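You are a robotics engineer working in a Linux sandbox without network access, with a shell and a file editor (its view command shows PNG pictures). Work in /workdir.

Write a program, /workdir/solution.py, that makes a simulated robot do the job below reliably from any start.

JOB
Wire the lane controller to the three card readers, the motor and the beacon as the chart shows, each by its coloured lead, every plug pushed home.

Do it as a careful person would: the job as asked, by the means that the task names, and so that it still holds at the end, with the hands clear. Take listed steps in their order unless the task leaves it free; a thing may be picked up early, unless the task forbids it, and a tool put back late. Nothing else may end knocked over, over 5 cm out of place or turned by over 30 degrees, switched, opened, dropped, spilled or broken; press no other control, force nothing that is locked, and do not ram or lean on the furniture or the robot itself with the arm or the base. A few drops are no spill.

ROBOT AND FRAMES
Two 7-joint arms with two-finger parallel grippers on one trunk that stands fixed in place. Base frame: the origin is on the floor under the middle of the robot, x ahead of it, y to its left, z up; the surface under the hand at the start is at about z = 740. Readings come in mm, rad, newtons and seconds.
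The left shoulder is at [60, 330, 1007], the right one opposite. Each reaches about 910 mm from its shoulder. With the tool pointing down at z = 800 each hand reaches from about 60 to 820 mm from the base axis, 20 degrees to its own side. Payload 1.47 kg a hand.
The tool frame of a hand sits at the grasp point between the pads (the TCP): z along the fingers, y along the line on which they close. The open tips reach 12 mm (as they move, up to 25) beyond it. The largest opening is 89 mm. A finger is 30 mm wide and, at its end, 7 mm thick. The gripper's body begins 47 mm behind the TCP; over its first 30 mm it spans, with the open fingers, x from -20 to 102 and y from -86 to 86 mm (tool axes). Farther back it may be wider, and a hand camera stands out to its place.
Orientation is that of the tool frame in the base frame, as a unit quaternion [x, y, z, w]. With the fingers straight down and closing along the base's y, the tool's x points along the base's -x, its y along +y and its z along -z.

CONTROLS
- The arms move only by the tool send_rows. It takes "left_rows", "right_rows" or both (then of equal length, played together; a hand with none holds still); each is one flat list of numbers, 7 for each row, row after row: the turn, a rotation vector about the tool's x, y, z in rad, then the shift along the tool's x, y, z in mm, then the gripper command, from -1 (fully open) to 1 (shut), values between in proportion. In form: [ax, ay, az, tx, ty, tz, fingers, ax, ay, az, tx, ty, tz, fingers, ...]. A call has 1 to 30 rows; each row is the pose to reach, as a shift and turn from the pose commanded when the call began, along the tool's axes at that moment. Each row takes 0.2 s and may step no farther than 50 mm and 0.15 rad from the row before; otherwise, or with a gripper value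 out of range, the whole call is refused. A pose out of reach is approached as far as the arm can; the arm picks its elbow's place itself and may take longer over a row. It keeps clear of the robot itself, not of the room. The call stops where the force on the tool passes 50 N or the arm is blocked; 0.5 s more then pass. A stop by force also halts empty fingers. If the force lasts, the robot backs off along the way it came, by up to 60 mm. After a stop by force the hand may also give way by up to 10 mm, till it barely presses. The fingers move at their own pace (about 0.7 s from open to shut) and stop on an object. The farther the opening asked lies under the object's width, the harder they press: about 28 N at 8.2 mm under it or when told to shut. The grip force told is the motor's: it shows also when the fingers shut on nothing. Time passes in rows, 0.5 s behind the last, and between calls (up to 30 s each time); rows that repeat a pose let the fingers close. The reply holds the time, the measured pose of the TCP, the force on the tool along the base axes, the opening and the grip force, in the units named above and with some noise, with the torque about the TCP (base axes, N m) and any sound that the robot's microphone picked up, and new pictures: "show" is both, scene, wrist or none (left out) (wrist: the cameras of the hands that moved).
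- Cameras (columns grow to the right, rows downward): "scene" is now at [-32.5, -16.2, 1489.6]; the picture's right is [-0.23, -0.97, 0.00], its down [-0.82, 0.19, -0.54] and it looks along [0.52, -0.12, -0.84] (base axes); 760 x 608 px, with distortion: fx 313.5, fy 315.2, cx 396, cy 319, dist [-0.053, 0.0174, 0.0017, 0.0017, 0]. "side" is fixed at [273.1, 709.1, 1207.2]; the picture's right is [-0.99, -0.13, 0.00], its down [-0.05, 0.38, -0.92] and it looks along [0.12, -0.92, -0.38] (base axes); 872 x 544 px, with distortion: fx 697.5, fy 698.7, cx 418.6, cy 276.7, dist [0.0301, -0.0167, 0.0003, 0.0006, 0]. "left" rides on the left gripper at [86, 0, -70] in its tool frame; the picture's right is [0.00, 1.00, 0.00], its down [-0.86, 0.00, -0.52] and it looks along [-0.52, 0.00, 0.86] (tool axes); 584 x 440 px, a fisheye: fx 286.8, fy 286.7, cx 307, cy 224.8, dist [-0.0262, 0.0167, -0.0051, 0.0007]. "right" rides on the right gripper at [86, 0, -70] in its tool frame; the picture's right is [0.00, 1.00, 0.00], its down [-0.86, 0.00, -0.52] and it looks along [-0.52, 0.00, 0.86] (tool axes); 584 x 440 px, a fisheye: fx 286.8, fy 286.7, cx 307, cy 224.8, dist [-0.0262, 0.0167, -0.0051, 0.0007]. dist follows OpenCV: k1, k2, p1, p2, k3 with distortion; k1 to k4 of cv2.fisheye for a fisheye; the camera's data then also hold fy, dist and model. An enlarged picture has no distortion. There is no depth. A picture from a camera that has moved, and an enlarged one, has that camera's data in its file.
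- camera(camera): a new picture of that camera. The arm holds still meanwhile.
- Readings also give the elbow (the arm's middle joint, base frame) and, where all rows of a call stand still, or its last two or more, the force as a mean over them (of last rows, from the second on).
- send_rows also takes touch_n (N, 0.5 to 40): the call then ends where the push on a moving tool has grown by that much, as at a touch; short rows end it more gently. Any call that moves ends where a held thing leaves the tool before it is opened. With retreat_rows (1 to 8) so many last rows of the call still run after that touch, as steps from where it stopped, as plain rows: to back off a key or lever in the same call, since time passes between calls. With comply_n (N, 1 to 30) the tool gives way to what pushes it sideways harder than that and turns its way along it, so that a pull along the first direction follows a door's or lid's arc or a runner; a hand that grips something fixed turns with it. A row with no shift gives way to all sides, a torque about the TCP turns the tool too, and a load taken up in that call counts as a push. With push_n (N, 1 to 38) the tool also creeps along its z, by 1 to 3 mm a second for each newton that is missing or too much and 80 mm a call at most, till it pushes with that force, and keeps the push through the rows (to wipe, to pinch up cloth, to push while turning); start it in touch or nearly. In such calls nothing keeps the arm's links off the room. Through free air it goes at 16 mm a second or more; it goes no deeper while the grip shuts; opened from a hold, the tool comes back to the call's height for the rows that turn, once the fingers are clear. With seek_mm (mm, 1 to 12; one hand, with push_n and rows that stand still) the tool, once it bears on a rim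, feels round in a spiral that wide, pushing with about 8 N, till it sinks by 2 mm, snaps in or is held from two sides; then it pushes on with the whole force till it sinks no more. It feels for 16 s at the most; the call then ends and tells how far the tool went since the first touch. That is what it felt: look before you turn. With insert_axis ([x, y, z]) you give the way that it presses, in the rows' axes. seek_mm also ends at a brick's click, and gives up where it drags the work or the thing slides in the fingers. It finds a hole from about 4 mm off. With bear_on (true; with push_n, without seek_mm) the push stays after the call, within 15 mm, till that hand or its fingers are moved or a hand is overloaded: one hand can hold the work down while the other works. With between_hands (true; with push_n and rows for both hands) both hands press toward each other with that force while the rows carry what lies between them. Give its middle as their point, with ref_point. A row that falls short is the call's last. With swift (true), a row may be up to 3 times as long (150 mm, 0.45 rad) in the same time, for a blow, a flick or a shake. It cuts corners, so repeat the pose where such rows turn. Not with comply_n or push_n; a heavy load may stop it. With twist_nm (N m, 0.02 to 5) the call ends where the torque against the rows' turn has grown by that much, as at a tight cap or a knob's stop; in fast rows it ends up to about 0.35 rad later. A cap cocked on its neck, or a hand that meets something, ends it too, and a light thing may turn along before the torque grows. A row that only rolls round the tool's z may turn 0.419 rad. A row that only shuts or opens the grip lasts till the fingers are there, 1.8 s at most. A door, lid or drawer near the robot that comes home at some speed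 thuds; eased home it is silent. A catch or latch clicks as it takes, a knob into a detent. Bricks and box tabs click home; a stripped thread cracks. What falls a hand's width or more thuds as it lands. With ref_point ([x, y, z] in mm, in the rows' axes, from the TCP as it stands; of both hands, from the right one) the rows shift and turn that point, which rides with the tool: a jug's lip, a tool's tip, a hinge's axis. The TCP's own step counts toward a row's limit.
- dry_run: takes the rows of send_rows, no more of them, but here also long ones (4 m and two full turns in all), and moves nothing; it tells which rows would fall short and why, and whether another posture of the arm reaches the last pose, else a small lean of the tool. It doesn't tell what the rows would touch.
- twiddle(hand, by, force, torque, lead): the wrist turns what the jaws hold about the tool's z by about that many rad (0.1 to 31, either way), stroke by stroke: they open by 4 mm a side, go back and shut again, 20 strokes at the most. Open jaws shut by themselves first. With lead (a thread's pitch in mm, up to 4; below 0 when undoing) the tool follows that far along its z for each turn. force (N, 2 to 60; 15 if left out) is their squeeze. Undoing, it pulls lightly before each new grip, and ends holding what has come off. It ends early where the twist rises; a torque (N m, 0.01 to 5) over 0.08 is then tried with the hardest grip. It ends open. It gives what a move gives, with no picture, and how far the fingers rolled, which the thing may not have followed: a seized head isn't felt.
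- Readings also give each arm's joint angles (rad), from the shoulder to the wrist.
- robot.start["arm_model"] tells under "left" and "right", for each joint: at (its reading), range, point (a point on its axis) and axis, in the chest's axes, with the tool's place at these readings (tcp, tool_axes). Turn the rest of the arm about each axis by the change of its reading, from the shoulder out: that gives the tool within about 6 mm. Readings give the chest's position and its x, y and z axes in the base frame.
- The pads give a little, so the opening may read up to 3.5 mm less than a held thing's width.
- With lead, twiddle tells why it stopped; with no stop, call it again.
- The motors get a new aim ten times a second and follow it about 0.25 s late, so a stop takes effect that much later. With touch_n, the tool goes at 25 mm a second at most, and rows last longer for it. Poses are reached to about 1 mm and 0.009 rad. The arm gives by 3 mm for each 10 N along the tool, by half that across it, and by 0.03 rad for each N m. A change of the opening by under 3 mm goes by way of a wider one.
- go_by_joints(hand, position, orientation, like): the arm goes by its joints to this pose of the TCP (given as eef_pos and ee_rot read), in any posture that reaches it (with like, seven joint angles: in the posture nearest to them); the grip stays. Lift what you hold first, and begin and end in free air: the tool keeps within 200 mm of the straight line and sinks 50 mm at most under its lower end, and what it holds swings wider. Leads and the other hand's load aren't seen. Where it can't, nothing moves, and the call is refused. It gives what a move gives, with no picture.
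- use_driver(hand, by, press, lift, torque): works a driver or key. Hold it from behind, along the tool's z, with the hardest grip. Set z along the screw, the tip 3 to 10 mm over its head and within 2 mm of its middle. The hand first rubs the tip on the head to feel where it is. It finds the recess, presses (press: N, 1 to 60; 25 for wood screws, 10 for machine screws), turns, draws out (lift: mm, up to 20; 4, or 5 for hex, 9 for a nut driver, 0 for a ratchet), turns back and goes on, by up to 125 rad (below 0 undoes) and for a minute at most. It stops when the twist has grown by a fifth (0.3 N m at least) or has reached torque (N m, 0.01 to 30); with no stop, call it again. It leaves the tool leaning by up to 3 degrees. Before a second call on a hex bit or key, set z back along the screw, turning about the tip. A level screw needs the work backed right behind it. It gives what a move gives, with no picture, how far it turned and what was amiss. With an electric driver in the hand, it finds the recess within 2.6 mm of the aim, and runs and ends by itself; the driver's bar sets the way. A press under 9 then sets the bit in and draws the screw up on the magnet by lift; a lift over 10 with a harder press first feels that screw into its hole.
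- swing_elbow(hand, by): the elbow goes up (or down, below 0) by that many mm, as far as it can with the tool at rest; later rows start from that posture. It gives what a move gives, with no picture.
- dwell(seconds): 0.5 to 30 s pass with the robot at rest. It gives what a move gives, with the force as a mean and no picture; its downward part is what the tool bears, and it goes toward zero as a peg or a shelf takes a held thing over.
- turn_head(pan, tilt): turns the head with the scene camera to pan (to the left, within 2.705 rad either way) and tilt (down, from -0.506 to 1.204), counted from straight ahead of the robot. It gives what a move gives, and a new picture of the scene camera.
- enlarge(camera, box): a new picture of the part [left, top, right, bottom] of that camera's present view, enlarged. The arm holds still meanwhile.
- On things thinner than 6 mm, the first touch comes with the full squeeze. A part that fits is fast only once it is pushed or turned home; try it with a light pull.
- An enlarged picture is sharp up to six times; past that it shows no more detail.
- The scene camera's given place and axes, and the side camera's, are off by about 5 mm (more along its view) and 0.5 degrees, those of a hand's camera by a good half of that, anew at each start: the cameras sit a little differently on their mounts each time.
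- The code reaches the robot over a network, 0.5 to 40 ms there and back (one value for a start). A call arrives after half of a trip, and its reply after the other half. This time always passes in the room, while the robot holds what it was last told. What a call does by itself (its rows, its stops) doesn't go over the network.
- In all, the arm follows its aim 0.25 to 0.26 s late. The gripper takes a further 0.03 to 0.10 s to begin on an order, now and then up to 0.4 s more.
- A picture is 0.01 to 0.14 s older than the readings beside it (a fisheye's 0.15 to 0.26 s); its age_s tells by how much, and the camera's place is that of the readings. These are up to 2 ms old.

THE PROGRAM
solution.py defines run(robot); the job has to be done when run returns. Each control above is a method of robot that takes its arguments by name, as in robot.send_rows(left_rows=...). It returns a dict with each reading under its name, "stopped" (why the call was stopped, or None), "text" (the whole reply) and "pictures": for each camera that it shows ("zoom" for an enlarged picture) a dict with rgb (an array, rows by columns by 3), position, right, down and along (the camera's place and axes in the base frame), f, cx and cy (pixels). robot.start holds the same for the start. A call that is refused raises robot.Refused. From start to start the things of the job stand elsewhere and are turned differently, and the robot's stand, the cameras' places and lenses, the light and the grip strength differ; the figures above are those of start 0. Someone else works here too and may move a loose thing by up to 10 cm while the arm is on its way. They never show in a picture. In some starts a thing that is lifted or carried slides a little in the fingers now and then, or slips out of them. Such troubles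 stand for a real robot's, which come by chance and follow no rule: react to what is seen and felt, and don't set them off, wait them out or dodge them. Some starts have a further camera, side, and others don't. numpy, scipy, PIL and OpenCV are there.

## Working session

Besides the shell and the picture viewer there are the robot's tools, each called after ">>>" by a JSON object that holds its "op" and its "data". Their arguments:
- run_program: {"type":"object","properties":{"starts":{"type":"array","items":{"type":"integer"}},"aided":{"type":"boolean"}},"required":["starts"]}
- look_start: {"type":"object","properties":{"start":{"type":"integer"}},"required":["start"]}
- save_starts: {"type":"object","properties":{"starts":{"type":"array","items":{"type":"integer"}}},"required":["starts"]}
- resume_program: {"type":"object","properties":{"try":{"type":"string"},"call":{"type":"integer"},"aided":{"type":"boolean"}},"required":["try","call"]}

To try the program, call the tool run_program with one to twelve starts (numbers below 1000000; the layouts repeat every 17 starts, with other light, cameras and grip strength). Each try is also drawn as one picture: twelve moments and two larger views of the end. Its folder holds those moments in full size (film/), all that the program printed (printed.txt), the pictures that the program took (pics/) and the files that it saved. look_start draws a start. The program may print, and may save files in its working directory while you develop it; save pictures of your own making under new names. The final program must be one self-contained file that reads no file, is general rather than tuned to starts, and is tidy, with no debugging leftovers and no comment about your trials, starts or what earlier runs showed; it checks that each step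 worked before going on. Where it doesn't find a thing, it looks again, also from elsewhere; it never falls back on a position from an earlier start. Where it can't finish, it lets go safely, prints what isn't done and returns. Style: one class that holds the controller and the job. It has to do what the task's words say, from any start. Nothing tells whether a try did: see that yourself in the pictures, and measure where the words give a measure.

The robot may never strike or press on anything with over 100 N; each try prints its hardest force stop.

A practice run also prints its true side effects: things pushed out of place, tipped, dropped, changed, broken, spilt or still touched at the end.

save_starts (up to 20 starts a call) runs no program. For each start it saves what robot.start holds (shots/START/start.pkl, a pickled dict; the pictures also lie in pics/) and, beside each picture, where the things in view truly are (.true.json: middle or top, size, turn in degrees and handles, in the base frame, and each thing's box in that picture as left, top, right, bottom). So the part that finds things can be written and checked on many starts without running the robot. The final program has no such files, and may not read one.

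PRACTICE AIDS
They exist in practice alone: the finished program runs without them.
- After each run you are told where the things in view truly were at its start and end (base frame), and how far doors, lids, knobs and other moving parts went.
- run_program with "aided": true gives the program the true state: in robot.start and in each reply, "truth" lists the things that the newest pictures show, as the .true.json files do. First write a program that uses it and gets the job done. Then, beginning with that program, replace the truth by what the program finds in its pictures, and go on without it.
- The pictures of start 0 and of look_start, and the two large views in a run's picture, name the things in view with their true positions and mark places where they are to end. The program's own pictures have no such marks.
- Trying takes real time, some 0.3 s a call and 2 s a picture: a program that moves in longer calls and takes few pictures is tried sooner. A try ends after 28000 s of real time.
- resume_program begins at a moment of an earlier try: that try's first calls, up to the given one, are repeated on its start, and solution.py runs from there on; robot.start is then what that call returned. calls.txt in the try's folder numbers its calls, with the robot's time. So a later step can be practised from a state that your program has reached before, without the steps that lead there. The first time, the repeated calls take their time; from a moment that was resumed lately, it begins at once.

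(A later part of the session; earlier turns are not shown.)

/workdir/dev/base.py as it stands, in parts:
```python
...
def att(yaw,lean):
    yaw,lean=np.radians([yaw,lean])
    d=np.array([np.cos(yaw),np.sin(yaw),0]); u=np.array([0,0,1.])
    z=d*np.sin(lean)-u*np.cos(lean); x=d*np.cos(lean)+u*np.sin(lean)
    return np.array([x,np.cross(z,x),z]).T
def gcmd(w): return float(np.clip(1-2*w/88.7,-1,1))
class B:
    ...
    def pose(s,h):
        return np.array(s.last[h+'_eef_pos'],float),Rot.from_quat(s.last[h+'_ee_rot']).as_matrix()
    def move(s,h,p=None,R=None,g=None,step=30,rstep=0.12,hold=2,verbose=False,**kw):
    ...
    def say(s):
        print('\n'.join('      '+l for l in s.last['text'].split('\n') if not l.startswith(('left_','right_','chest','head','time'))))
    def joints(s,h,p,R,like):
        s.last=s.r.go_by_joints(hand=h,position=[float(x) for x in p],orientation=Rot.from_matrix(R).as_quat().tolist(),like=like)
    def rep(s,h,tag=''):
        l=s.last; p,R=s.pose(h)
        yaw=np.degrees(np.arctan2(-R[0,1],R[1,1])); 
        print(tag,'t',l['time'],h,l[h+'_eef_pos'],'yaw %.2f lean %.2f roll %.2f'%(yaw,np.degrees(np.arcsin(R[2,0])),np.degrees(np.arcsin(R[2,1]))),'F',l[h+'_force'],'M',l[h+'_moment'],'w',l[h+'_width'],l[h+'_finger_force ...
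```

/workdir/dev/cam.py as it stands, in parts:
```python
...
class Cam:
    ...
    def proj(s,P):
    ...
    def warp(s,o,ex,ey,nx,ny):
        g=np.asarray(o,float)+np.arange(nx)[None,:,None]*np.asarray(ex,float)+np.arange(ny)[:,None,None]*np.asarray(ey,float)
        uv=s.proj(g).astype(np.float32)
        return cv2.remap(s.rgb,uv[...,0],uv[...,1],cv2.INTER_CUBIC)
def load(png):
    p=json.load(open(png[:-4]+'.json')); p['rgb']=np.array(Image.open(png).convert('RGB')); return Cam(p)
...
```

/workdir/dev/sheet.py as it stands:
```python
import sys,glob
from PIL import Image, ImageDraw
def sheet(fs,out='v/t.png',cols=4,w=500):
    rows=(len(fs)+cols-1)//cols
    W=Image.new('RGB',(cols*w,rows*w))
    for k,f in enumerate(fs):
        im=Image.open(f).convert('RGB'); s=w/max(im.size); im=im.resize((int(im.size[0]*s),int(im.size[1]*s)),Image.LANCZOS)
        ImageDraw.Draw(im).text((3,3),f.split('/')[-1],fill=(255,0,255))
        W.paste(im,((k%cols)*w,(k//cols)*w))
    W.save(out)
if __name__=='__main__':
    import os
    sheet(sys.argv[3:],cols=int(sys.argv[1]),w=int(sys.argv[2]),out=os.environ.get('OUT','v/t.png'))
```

View /workdir/v/t.png

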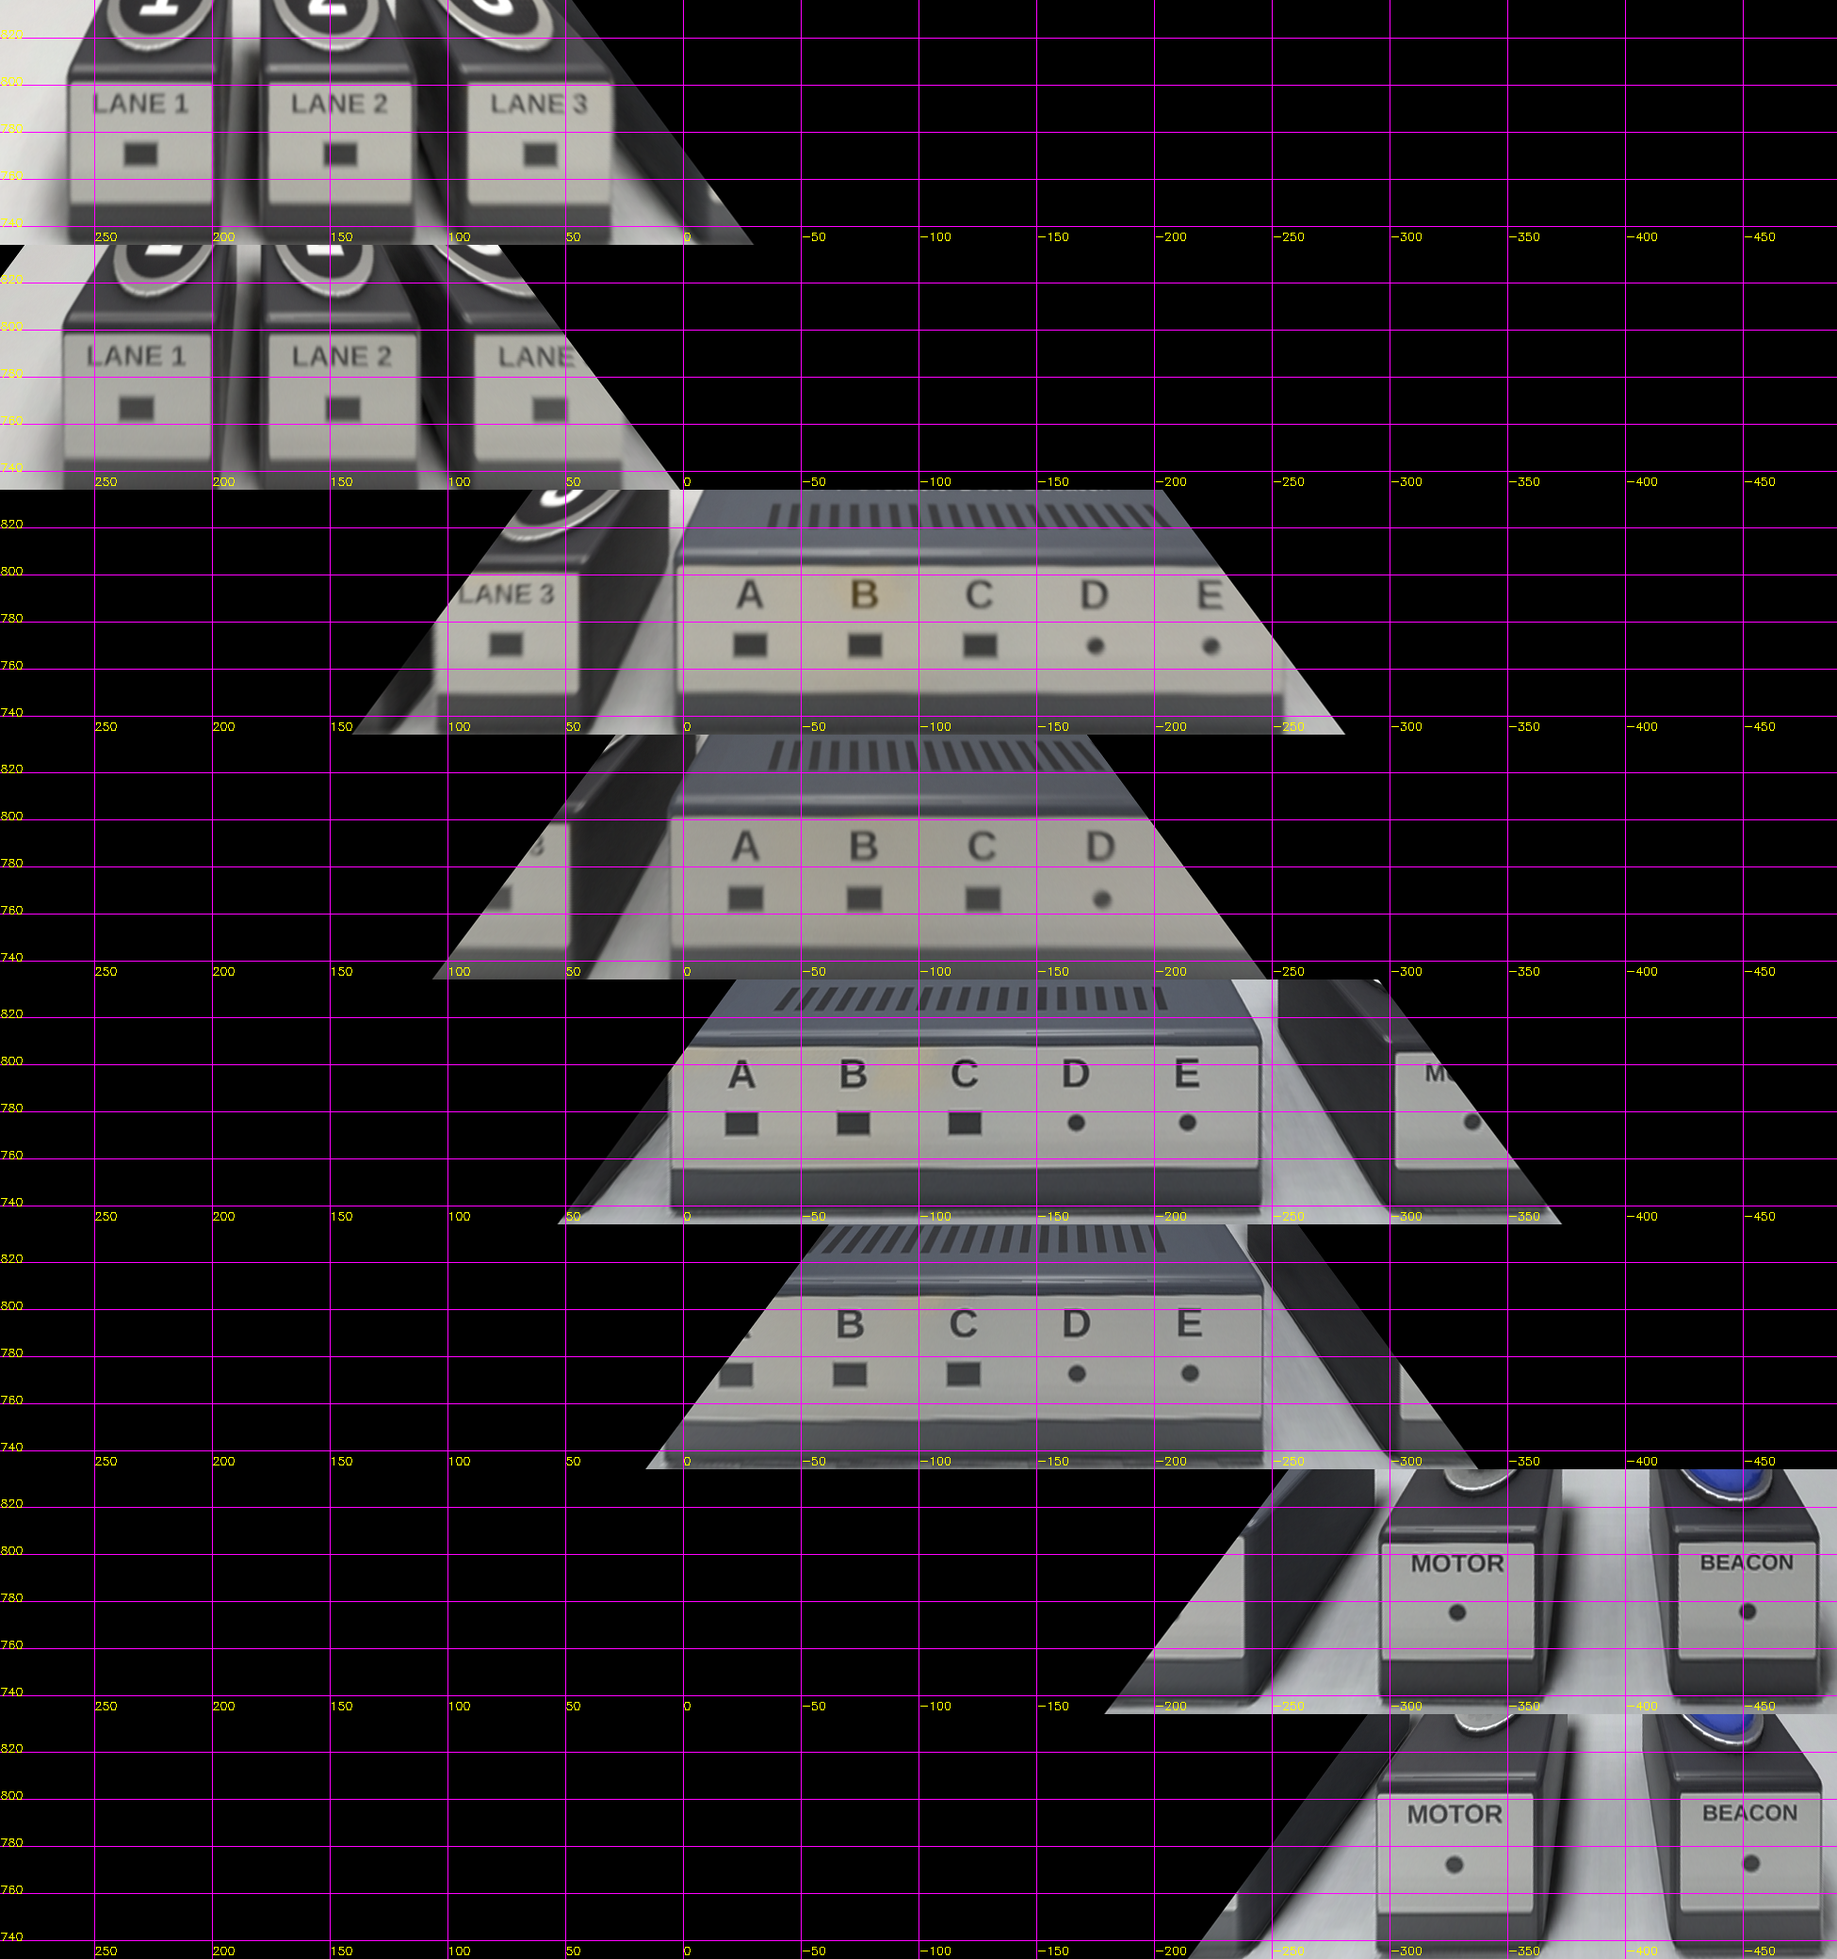

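```bash
cd /workdir; cat > dev/s1.py <<'EOF'
import sys; sys.path.insert(0,'dev')
from cam import *
from scipy.optimize import least_squares
from scipy.spatial.transform import Rotation as Rot
np.set_printoptions(precision=2,suppress=True,linewidth=200)
Y=np.array([229,146,63,-26,-72,-118,-165,-211,-328,-448.])
obs=[]
for n,h in (('006',0),('009',0),('013',0),('016',0),('019',0),('023',0),('028',1),('031',1),('034',1),('038',1),('041',1),('044',1)):
    c=load(f'runs/003_start0/pics/{n}_zoom.png')
    for k,y in enumerate(Y):
        uv=c.proj([565,y,780])
        if not(15<uv[0]<570 and 15<uv[1]<570): continue
        o=np.array([565,y+14,793.])
        g=c.warp(o,[0,-.2,0],[0,0,-.2],140,140).mean(2)
        lo,hi=np.percentile(g,1),np.percentile(g,70)
        m=(g<(lo+hi)/2).astype(np.uint8)
        N,lab,st,ce=cv2.connectedComponentsWithStats(m)
        j=[i for i in range(1,N) if st[i,4]>400 and st[i,0]>0 and st[i,1]>0 and st[i,1]+st[i,3]<140]
        if len(j)!=1: continue
        j=j[0]; P=o+[0,-.2*ce[j,0],-.2*ce[j,1]]
        print(n,k,P,st[j,2:4]*.2)
        obs.append((c,h,k,c.proj(P)))
def res(x):
    P=x[12:].reshape(-1,3); r=[]
    for c,h,k,uv in obs:
        d=x[6*h:6*h+6]
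        q=Rot.from_rotvec(d[3:]).as_matrix().T@((P[k]-c.pos)@c.R-d[:3])
        r+=list((q[:2]/q[2]*c.f+[c.cx,c.cy]-uv)/0.2)
    return np.r_[r,x[:12]/np.tile([2,2,3,.005,.005,.005],2)]
x0=np.r_[np.zeros(12),np.c_[np.full(10,565),Y,np.full(10,780)].ravel()]
s=least_squares(res,x0)
print(s.x[:12].reshape(2,6)*[1,1,1,57.3,57.3,57.3]); print(s.x[12:].reshape(-1,3)); print(np.sqrt(np.mean(s.fun**2))*.2)
print(np.sqrt(np.diag(np.linalg.inv(s.jac.T@s.jac))))
EOF
python3 dev/s1.py
```

```text
006 0 [565.  228.6 778.1] [13.4  9.2]
006 1 [565.   146.96 777.99] [13.6  9.2]
006 2 [565.    65.17 777.82] [13.6  9.4]
009 0 [565.   229.22 776.4 ] [13.8  9.4]
009 1 [565.   146.57 776.21] [14.   9.4]
009 2 [565.    63.49 775.99] [14.   9.6]
013 0 [565.   228.23 777.24] [13.8  9.2]
013 1 [565.   146.74 776.96] [14.   9.4]
013 2 [565.    64.92 776.62] [14.   9.6]
016 2 [565.    69.99 777.69] [13.4  9.4]
016 3 [565.   -29.91 777.41] [13.6  9.4]
016 4 [565.   -76.91 777.3 ] [13.6  9.2]
016 5 [ 565.   -124.02  777.13] [13.6  9.4]
016 6 [ 565.   -171.22  777.05] [6.8 6.6]
016 7 [ 565.   -218.5   776.95] [6.8 6.6]
019 3 [565.   -29.14 776.48] [13.8  9.6]
019 4 [565.   -76.59 776.42] [13.8  9.4]
019 5 [ 565.   -124.13  776.23] [14.   9.6]
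019 6 [ 565.   -171.79  776.14] [7.  6.8]
023 2 [565.    69.9  777.35] [13.6  9.2]
023 3 [565.   -29.8  776.94] [14.   9.4]
023 4 [565.   -76.61 776.66] [14.   9.6]
023 5 [ 565.   -123.66  776.44] [14.   9.4]
023 6 [ 565.   -170.88  776.15] [7.2 8. ]
023 7 [ 565.   -218.15  775.89] [7.8 8.4]
028 3 [565.   -29.51 781.99] [13.4  9.6]
028 4 [565.   -75.28 782.11] [13.4  9.6]
028 5 [ 565.   -120.88  782.23] [13.4  9.4]
028 6 [ 565.   -166.54  782.34] [7.  6.8]
028 7 [ 565.   -212.1   782.43] [6.8 6.8]
031 4 [565.   -75.87 781.9 ] [13.4  9.6]
031 5 [ 565.   -121.35  782.01] [13.4  9.4]
031 6 [ 565.   -166.83  782.23] [7.  6.8]
031 7 [ 565.   -212.16  782.37] [7.  6.8]
034 3 [565.   -31.05 785.91] [13.6  9.2]
034 4 [565.   -76.2  786.13] [13.6  9.4]
034 5 [ 565.   -121.23  786.38] [13.4  9.4]
034 6 [ 565.   -166.17  786.58] [6.6 6.4]
034 7 [ 565.   -211.01  786.82] [7.  6.4]
034 8 [ 565.   -325.69  787.46] [6.8 6.2]
038 8 [ 565.   -330.92  782.36] [7.  6.8]
038 9 [ 565.   -449.68  782.77] [7.  6.8]
041 8 [ 565.   -330.97  781.82] [7. 7.]
041 9 [ 565.   -449.73  782.36] [7. 7.]
044 7 [ 565.   -215.06  784.  ] [7.4 7. ]
044 8 [ 565.   -331.73  784.99] [7.  6.4]
044 9 [ 565.   -449.46  786.14] [6.8 6.4]
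[[ 0.41 -1.57  2.79 -0.09 -0.06 -0.04]
 [ 1.78  0.99  0.17 -0.32  0.1   0.19]]
[[ 564.6   227.45  779.3 ]
 [ 564.67  147.36  779.08]
 [ 564.54   67.22  779.2 ]
 [ 564.74  -30.63  778.79]
 [ 564.78  -76.74  778.59]
 [ 564.65 -122.87  778.69]
 [ 564.57 -169.03  778.76]
 [ 564.25 -215.05  779.1 ]
 [ 563.98 -332.91  779.85]
 [ 564.12 -452.84  779.44]]
0.20262089068368408
[1.37 0.42 0.36 0.   0.   0.   1.37 0.42 0.33 0.   0.   0.   0.43 1.38 0.53 0.44 1.37 0.53 0.4  1.37 0.32 0.37 1.38 0.36 0.36 1.37 0.33 0.37 1.37 0.31 0.38 1.37 0.32 0.39 1.37 0.29 0.41 1.37 0.33
 0.42 1.39 0.51]
```

```bash
cd /workdir; python3 -c "
import sys; sys.path.insert(0,'dev')
from cam import *
def grid(c,o,ex,ey,nx,ny,ia,ib,step=20):
    im=c.warp(o,ex,ey,nx,ny).copy(); o=np.array(o,float)
    for v in range(-1000,1400,step):
        u=(v-o[ia])/ex[ia]
        if 0<=u<nx: cv2.line(im,(int(u),0),(int(u),ny),(255,0,255),1); cv2.putText(im,str(v),(int(u),ny-3),0,.4,(255,255,0))
        u=(v-o[ib])/ey[ib]
        if 0<=u<ny: cv2.line(im,(0,int(u)),(nx,int(u)),(255,0,255),1); cv2.putText(im,str(v),(0,int(u)),0,.4,(255,255,0))
    return im
a=grid(load('shots/0/pics/000_side.png'),[700,-452,900],[-.4,0,0],[0,0,-.4],600,450,0,2)
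b=grid(load('runs/002_start0/pics/010_right.png'),[597,-280,900],[0,-.4,0],[0,0,-.4],600,450,1,2)
c=grid(load('runs/003_start0/pics/038_zoom.png'),[597,-280,900],[0,-.4,0],[0,0,-.4],600,450,1,2)
d=grid(load('runs/003_start0/pics/052_zoom.png'),[492,-115,754],[-.1,0,0],[0,.1,0],400,600,0,1,5)
e=grid(load('runs/002_start0/pics/008_zoom.png'),[490,-115,754],[-.1,0,0],[0,.1,0],400,600,0,1,5)
f=grid(load('runs/002_start0/pics/004_zoom.png'),[470,-195,752],[-.1,0,0],[0,.1,0],1000,600,0,1,5)
Image.fromarray(np.vstack([np.hstack([a,b,c]),np.hstack([d,e,f])])).save('v/t.png')
"
```

```text
(no output)
```

View /workdir/v/t.png

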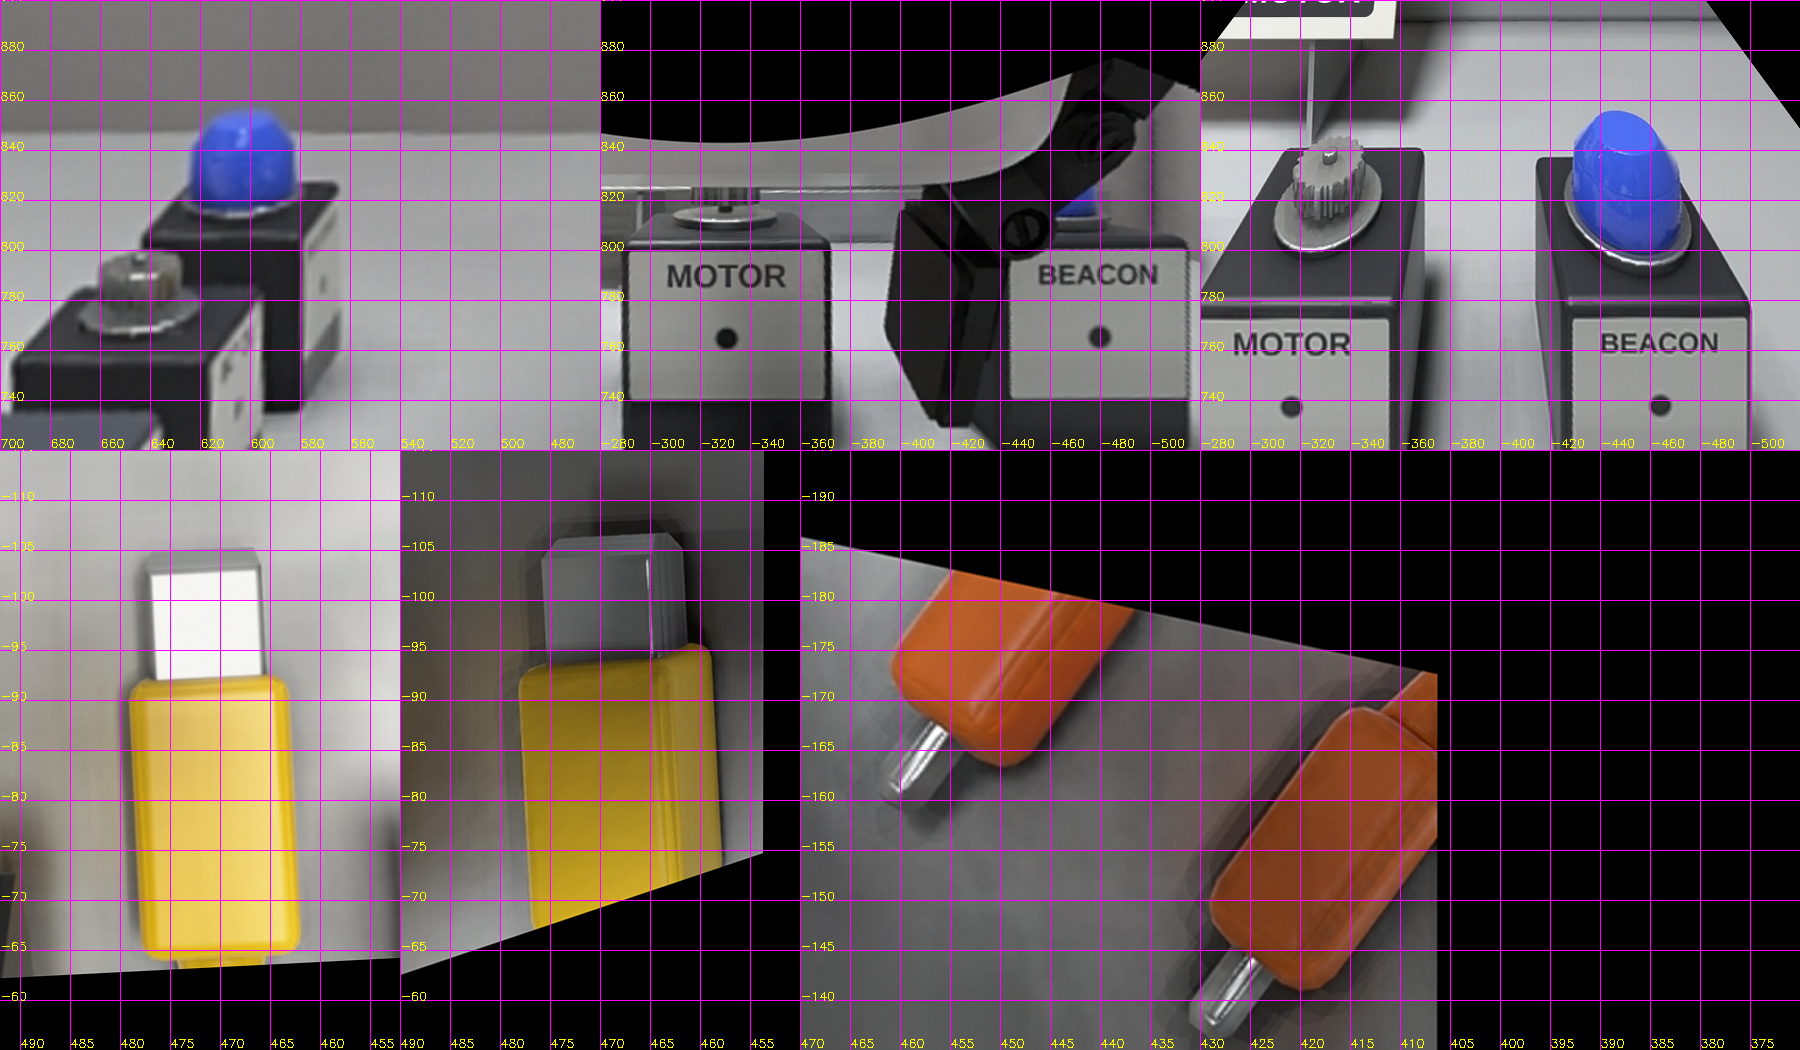

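```bash
cd /workdir; sed -i 's/np.arctan2(-R\[0,1\],R\[1,1\])/np.arctan2(R[0,1],-R[1,1])/' dev/base.py; cat dev/base.py > solution.py; cat >> solution.py <<'EOF'
def run(robot):
    b=B(robot)
    L=15
    b.joints('right',[400,-420,1000],att(0,L),[0,0,0,2.3,0,0.3,0])
    h='left'
    b.joints('left',[450,-50,900],att(-87,L),[0.8,0,0,2.3,0,0.6,-0.7]); b.rep('left')
    d=np.array([np.cos(np.radians(-87)),np.sin(np.radians(-87)),0]); R=att(-87,L)
    c=np.array([472,-79.5,747.])
    g=c-d*8.5+[0,0,22]
    b.move(h,g+[0,0,40],R,g=gcmd(32),hold=4); b.rep(h); b.move(h,g+[0,0,40],R); b.rep(h); robot.camera(camera=h)
    b.move(h,g-[0,0,5],R,step=3,touch_n=3); b.rep(h)
    b.move(h,g,R,hold=3); b.rep(h)
    b.move(h,g=1,hold=4); b.rep(h); robot.camera(camera=h); robot.enlarge(camera=h,box=[237,150,377,290])
    b.move(h,g+[0,0,60],R); b.rep(h); robot.camera(camera=h); robot.camera(camera='side')
    R=att(0,L); s=np.array([564.7,-29.5,779.5])
    home=s+[-22.5,0,22]
    b.move(h,home+[-80,0,40],R); b.rep(h); robot.camera(camera=h); robot.camera(camera='side')
    b.move(h,home+[-25,0,0],R,hold=4); b.rep(h); b.move(h,home+[-25,0,0],R,hold=4); b.rep(h); robot.camera(camera=h); robot.enlarge(camera=h,box=[237,100,377,240]); robot.enlarge(camera='side',box=[200,230,400,430])
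    for k in range(-16,14,2):
        b.last=robot.send_rows(left_rows=[0,0,0,*map(float,R.T@np.array([9. if k==-16 else 2.,0,0])),1]*4); b.rep(h,str(k)); b.say()
        if abs(b.last['left_force'][0])>30: break
    robot.camera(camera=h); robot.enlarge(camera=h,box=[237,100,377,240]); robot.enlarge(camera='side',box=[200,230,400,430])
EOF
```

```text
(no output)
```

>>> {"op": "run_program", "data": {"starts": [0]}}

```text
start 0: the program ran to its end; ended at 45 s after 39 calls; force stops 0; side effects: wire yellow a is still touched; picture: runs/004_start0/film.png
truly, at the start (base frame, mm): yellow lead middle [485.0, 57.0, 743.0]; yellow plug middle [472.0, -81.0, 747.0], turned -177.0 degrees; yellow plug middle [512.0, -79.0, 747.0], turned -177.0 degrees; green lead middle [318.0, -9.0, 747.0]; green plug middle [281.0, -141.0, 747.0], turned 172.0 degrees; green plug middle [320.0, -147.0, 747.0], turned 172.0 degrees; blue lead middle [317.0, 145.0, 743.0]; blue plug middle [359.0, -6.0, 747.0], turned -157.0 degrees; blue plug middle [396.0, 10.0, 747.0], turned -157.0 degrees; red lead middle [338.0, -366.0, 743.0]; red plug middle [328.0, -229.0, 747.0], turned -4.0 degrees; red plug middle [368.0, -232.0, 747.0], turned -4.0 degrees; orange lead middle [397.0, -296.0, 743.0]; orange plug middle [420.0, -158.0, 747.0], turned -37.0 degrees; orange plug middle [452.0, -182.0, 747.0], turned -37.0 degrees
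truly, at the end (base frame, mm): yellow lead middle [440.0, 35.0, 748.0]; yellow plug middle [540.0, -31.0, 775.0], turned -90.0 degrees; yellow plug middle [512.0, -79.0, 747.0], turned -161.0 degrees; green lead middle [318.0, -9.0, 747.0]; green plug middle [281.0, -141.0, 747.0], turned 172.0 degrees; green plug middle [320.0, -147.0, 747.0], turned 172.0 degrees; blue lead middle [317.0, 145.0, 743.0]; blue plug middle [359.0, -6.0, 747.0], turned -157.0 degrees; blue plug middle [396.0, 10.0, 747.0], turned -157.0 degrees; red lead middle [338.0, -366.0, 743.0]; red plug middle [328.0, -229.0, 747.0], turned -4.0 degrees; red plug middle [368.0, -232.0, 747.0], turned -4.0 degrees; orange lead middle [397.0, -296.0, 743.0]; orange plug middle [420.0, -158.0, 747.0], turned -37.0 degrees; orange plug middle [452.0, -182.0, 747.0], turned -37.0 degrees
 the tool's z of: [4.363, -2.967]
-6 t 33.3 left [530.5, -30.1, 801.7] yaw -0.20 lean 14.36 roll -0.26 F [-9.6, 0.7, 0.9] M [-0.01, 0.14, -0.07] w 16.0 27.8 [1.005, 0.538, -0.337, 1.92, 0.005, 0.525, 0.721] None
      left joints allow a turn about the tool's z of: [4.363, -2.967]
-4 t 34.6 left [530.5, -30.6, 801.2] yaw -0.19 lean 14.14 roll -0.37 F [-13.0, 2.0, 2.7] M [0.0, 0.18, -0.04] w 16.0 27.9 [1.002, 0.541, -0.335, 1.913, 0.007, 0.531, 0.717] None
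      left joints allow a turn about the tool's z of: [4.363, -2.967]
-2 t 36.0 left [530.6, -30.8, 800.8] yaw -0.29 lean 13.78 roll -0.50 F [-15.7, 3.0, 1.8] M [0.06, 0.28, 0.07] w 16.0 27.6 [0.998, 0.545, -0.332, 1.908, 0.01, 0.538, 0.714] None
      left joints allow a turn about the tool's z of: [4.363, -2.967]
0 t 37.3 left [531.0, -30.9, 800.3] yaw -0.27 lean 13.55 roll -0.61 F [-20.3, 3.2, 2.6] M [0.02, 0.35, 0.02] w 16.0 27.4 [0.993, 0.546, -0.326, 1.901, 0.012, 0.545, 0.709] None
      left joints allow a turn about the tool's z of: [4.363, -2.967]
2 t 38.6 left [531.1, -31.0, 799.9] yaw -0.28 lean 13.32 roll -0.61 F [-23.9, 4.5, 4.3] M [0.1, 0.42, 0.08] w 16.0 28.1 [0.991, 0.55, -0.326, 1.895, 0.014, 0.552, 0.709] None
      left joints allow a turn about the tool's z of: [4.363, -2.967]
4 t 40.0 left [531.0, -31.1, 799.6] yaw -0.25 lean 13.21 roll -0.84 F [-26.3, 6.1, 6.5] M [0.11, 0.35, 0.09] w 16.0 27.7 [0.991, 0.552, -0.326, 1.892, 0.014, 0.555, 0.709] None
      left joints allow a turn about the tool's z of: [4.363, -2.967]
6 t 41.3 left [533.1, -31.0, 798.7] yaw -0.25 lean 13.09 roll -0.84 F [-26.8, 6.4, 4.7] M [0.13, 0.41, 0.1] w 16.0 27.9 [0.986, 0.56, -0.323, 1.883, 0.017, 0.557, 0.703] None
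      left joints allow a turn about the tool's z of: [4.363, -2.967]
8 t 42.6 left [533.8, -31.0, 798.1] yaw -0.25 lean 12.85 roll -0.84 F [-27.4, 5.6, 5.0] M [0.14, 0.46, 0.09] w 16.0 28.3 [0.981, 0.562, -0.319, 1.878, 0.019, 0.562, 0.7] None
      left joints allow a turn about the tool's z of: [4.363, -2.967]
10 t 44.0 left [535.9, -31.3, 797.1] yaw -0.25 lean 12.85 roll -0.84 F [-27.3, 6.2, 3.5] M [0.12, 0.44, 0.07] w 16.0 27.9 [0.977, 0.569, -0.318, 1.871, 0.021, 0.564, 0.696] None
      left joints allow a turn about the tool's z of: [4.363, -2.967]
12 t 45.3 left [538.4, -31.0, 795.8] yaw -0.37 lean 12.85 roll -0.85 F [-26.9, 5.3, 1.7] M [0.1, 0.49, 0.04] w 16.0 28.1 [0.97, 0.576, -0.314, 1.862, 0.024, 0.565, 0.689] None
      left joints allow a turn about the tool's z of: [4.363, -2.967]
```

```bash
cd /workdir; grep -v "joints allow" runs/004_start0/printed.txt | cut -c1-160 | head -18;  python3 dev/sheet.py 4 480 $(ls runs/004_start0/pics/*.png | grep -v 000_ )
```

```text
 t 5.9 left [449.6, -49.6, 899.1] yaw -87.06 lean 14.87 roll -0.02 F [0.1, -0.1, 0.8] M [0.02, 0.01, 0.0] w 88.7 0.0 [0.586, 0.206, 0.138, 2.053, 0.241, 0.717, 
 t 8.1 left [473.2, -70.8, 810.3] yaw -86.88 lean 14.96 roll -0.08 F [-0.1, 0.1, 1.0] M [0.0, 0.01, 0.0] w 32.1 0.1 [0.59, 0.456, 0.148, 1.983, 0.237, 0.536, -0
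 t 9.2 left [471.8, -71.4, 808.7] yaw -86.88 lean 14.96 roll -0.08 F [-0.8, 0.3, 0.1] M [0.01, -0.01, 0.02] w 32.1 0.0 [0.592, 0.457, 0.15, 1.986, 0.237, 0.531,
      stopped in row 16 (left hand): the force on the tool changed by as much as was asked; the commanded pose now lies on the row's line, as far along as the t
 t 13.0 left [470.5, -71.5, 767.9] yaw -87.33 lean 15.44 roll 0.20 F [0.8, 0.3, 0.3] M [0.04, -0.03, 0.04] w 32.1 0.0 [0.572, 0.545, 0.173, 1.991, 0.25, 0.44, -
 t 14.3 left [471.0, -71.0, 768.7] yaw -86.89 lean 14.87 roll -0.00 F [-0.2, -0.1, -0.3] M [-0.04, 0.01, 0.02] w 32.1 0.2 [0.585, 0.543, 0.161, 1.988, 0.241, 0.
 t 16.2 left [471.0, -71.1, 768.8] yaw -86.89 lean 14.87 roll -0.00 F [1.5, 0.4, -0.1] M [0.0, -0.01, 0.02] w 16.0 28.1 [0.585, 0.543, 0.161, 1.988, 0.241, 0.44
 t 17.9 left [470.2, -71.0, 829.2] yaw -87.37 lean 15.12 roll -0.14 F [0.9, -0.2, 0.1] M [-0.02, -0.02, 0.01] w 16.0 27.8 [0.576, 0.414, 0.164, 1.986, 0.223, 0.
 t 21.5 left [463.8, -29.4, 841.1] yaw 0.11 lean 15.17 roll 0.02 F [-0.3, 0.3, -1.1] M [0.0, -0.02, 0.01] w 16.0 28.1 [1.145, 0.314, -0.382, 2.124, -0.138, 0.54
 t 23.6 left [516.9, -29.3, 800.7] yaw 0.13 lean 14.93 roll -0.10 F [0.3, 0.5, -0.6] M [0.02, 0.02, 0.01] w 16.0 27.9 [1.044, 0.51, -0.356, 1.976, -0.012, 0.492
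 t 25.1 left [516.8, -29.3, 801.7] yaw 0.13 lean 14.93 roll -0.10 F [-0.1, -0.3, 1.0] M [0.02, -0.04, 0.02] w 16.0 27.9 [1.044, 0.508, -0.358, 1.976, -0.014, 0.
-16 t 26.6 left [525.6, -29.6, 802.4] yaw 0.13 lean 14.93 roll -0.10 F [0.1, -0.6, 1.1] M [0.0, 0.02, -0.01] w 16.0 27.6 [1.025, 0.524, -0.351, 1.946, -0.005, 0
-14 t 27.9 left [528.1, -29.0, 802.3] yaw 0.13 lean 14.93 roll -0.10 F [0.0, -0.3, -0.5] M [0.0, 0.0, 0.0] w 16.0 27.7 [1.019, 0.527, -0.349, 1.941, -0.003, 0.5
-12 t 29.3 left [529.4, -29.6, 802.4] yaw 0.13 lean 14.93 roll -0.10 F [0.0, 0.5, 0.2] M [0.0, 0.02, -0.02] w 16.0 27.7 [1.018, 0.531, -0.347, 1.934, -0.002, 0.
-10 t 30.6 left [530.4, -29.5, 802.6] yaw -0.08 lean 14.59 roll -0.24 F [-2.3, -0.1, -0.8] M [0.01, 0.09, -0.02] w 16.0 28.1 [1.011, 0.532, -0.342, 1.929, 0.002
-8 t 31.9 left [530.5, -29.8, 802.1] yaw -0.08 lean 14.48 roll -0.24 F [-4.9, 0.2, 0.5] M [0.02, 0.09, -0.03] w 16.0 28.5 [1.009, 0.536, -0.342, 1.925, 0.002, 0
-6 t 33.3 left [530.5, -30.1, 801.7] yaw -0.20 lean 14.36 roll -0.26 F [-9.6, 0.7, 0.9] M [-0.01, 0.14, -0.07] w 16.0 27.8 [1.005, 0.538, -0.337, 1.92, 0.005, 0
-4 t 34.6 left [530.5, -30.6, 801.2] yaw -0.19 lean 14.14 roll -0.37 F [-13.0, 2.0, 2.7] M [0.0, 0.18, -0.04] w 16.0 27.9 [1.002, 0.541, -0.335, 1.913, 0.007, 0
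```

View /workdir/v/t.png

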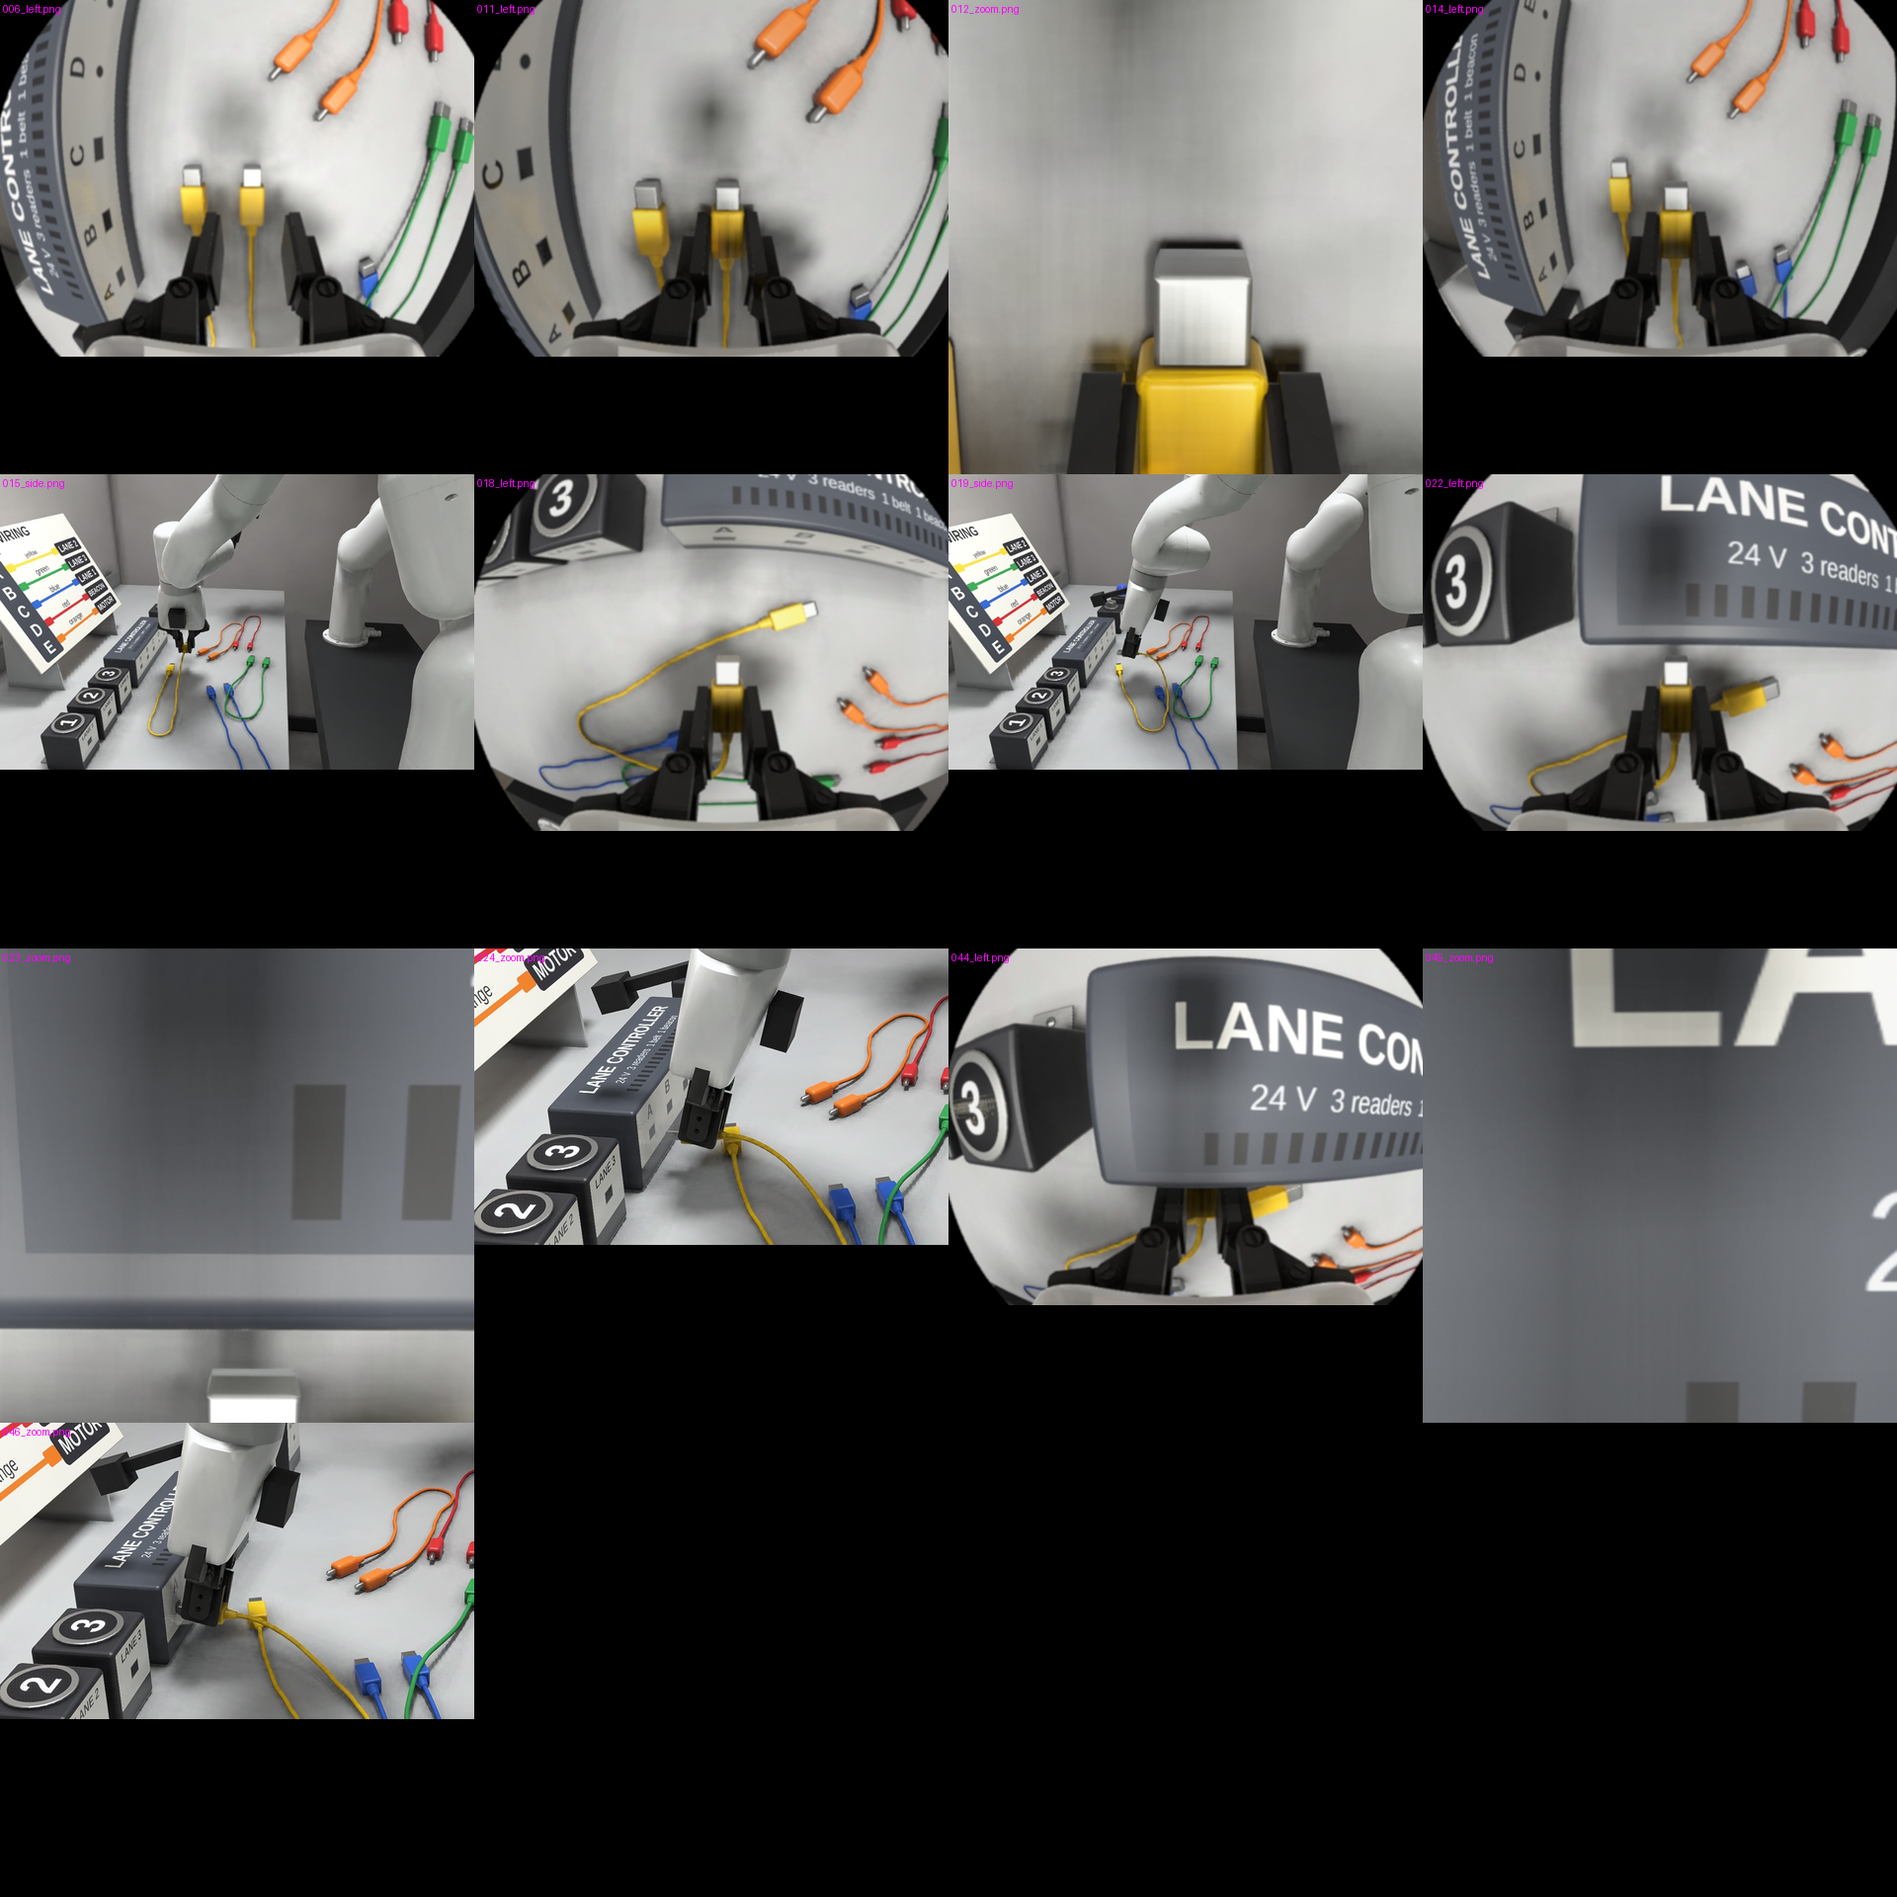

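```bash
cd /workdir; sed -n 14,24p runs/004_start0/calls.txt; cat dev/base.py > solution.py; cat >> solution.py <<'EOF'
def run(robot):
    b=B(robot); h='left'; b.rep(h)
    r=robot.camera(camera='left'); print([t for t in r['truth']['things'] if t['name']=='yellow plug'] if isinstance(r['truth'],dict) else r['truth'])
    p,R=b.pose(h)
    b.move(h,p+[11,0,0],R,hold=3); b.rep(h)
    b.last=robot.send_rows(left_rows=[0,0,0,0,0,0,1]*30,push_n=15,seek_mm=4,insert_axis=[float(x) for x in R.T@[1,0,0]]); b.rep(h); b.say()
    r=robot.enlarge(camera='side',box=[200,280,300,380]); print(r['truth'])
    for k in range(6):
        b.last=robot.send_rows(left_rows=[0,0,0,*map(float,R.T@np.array([2.,0,0])),1]*4); b.rep(h,str(k)); b.say()
        if abs(b.last['left_force'][0])>22: break
    r=robot.enlarge(camera='side',box=[200,280,300,380]); print(r['truth'])
    for k in range(16):
        b.last=robot.send_rows(left_rows=[0,0,0,*map(float,R.T@np.array([-1.5,0,0])),1]*4); b.rep(h,str(k)); b.say()
EOF
sed -i "s/if not l.startswith((/if 'joints allow' not in l and not l.startswith((/; s/print('\\\\n'.join('      '+l for/print(*('\\\\n      '+l for/" dev/base.py solution.py; grep -n "joints allow" solution.py
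```

```text
14 21.5 s send_rows
15 21.6 s camera
16 21.6 s camera
17 23.6 s send_rows
18 25.1 s send_rows
19 25.1 s camera
20 25.2 s enlarge
21 25.2 s enlarge
22 26.6 s send_rows
23 27.9 s send_rows
24 29.3 s send_rows
31:        print(*('\n      '+l for l in s.last['text'].split('\n') if 'joints allow' not in l and not l.startswith(('left_','right_','chest','head','time'))))
```

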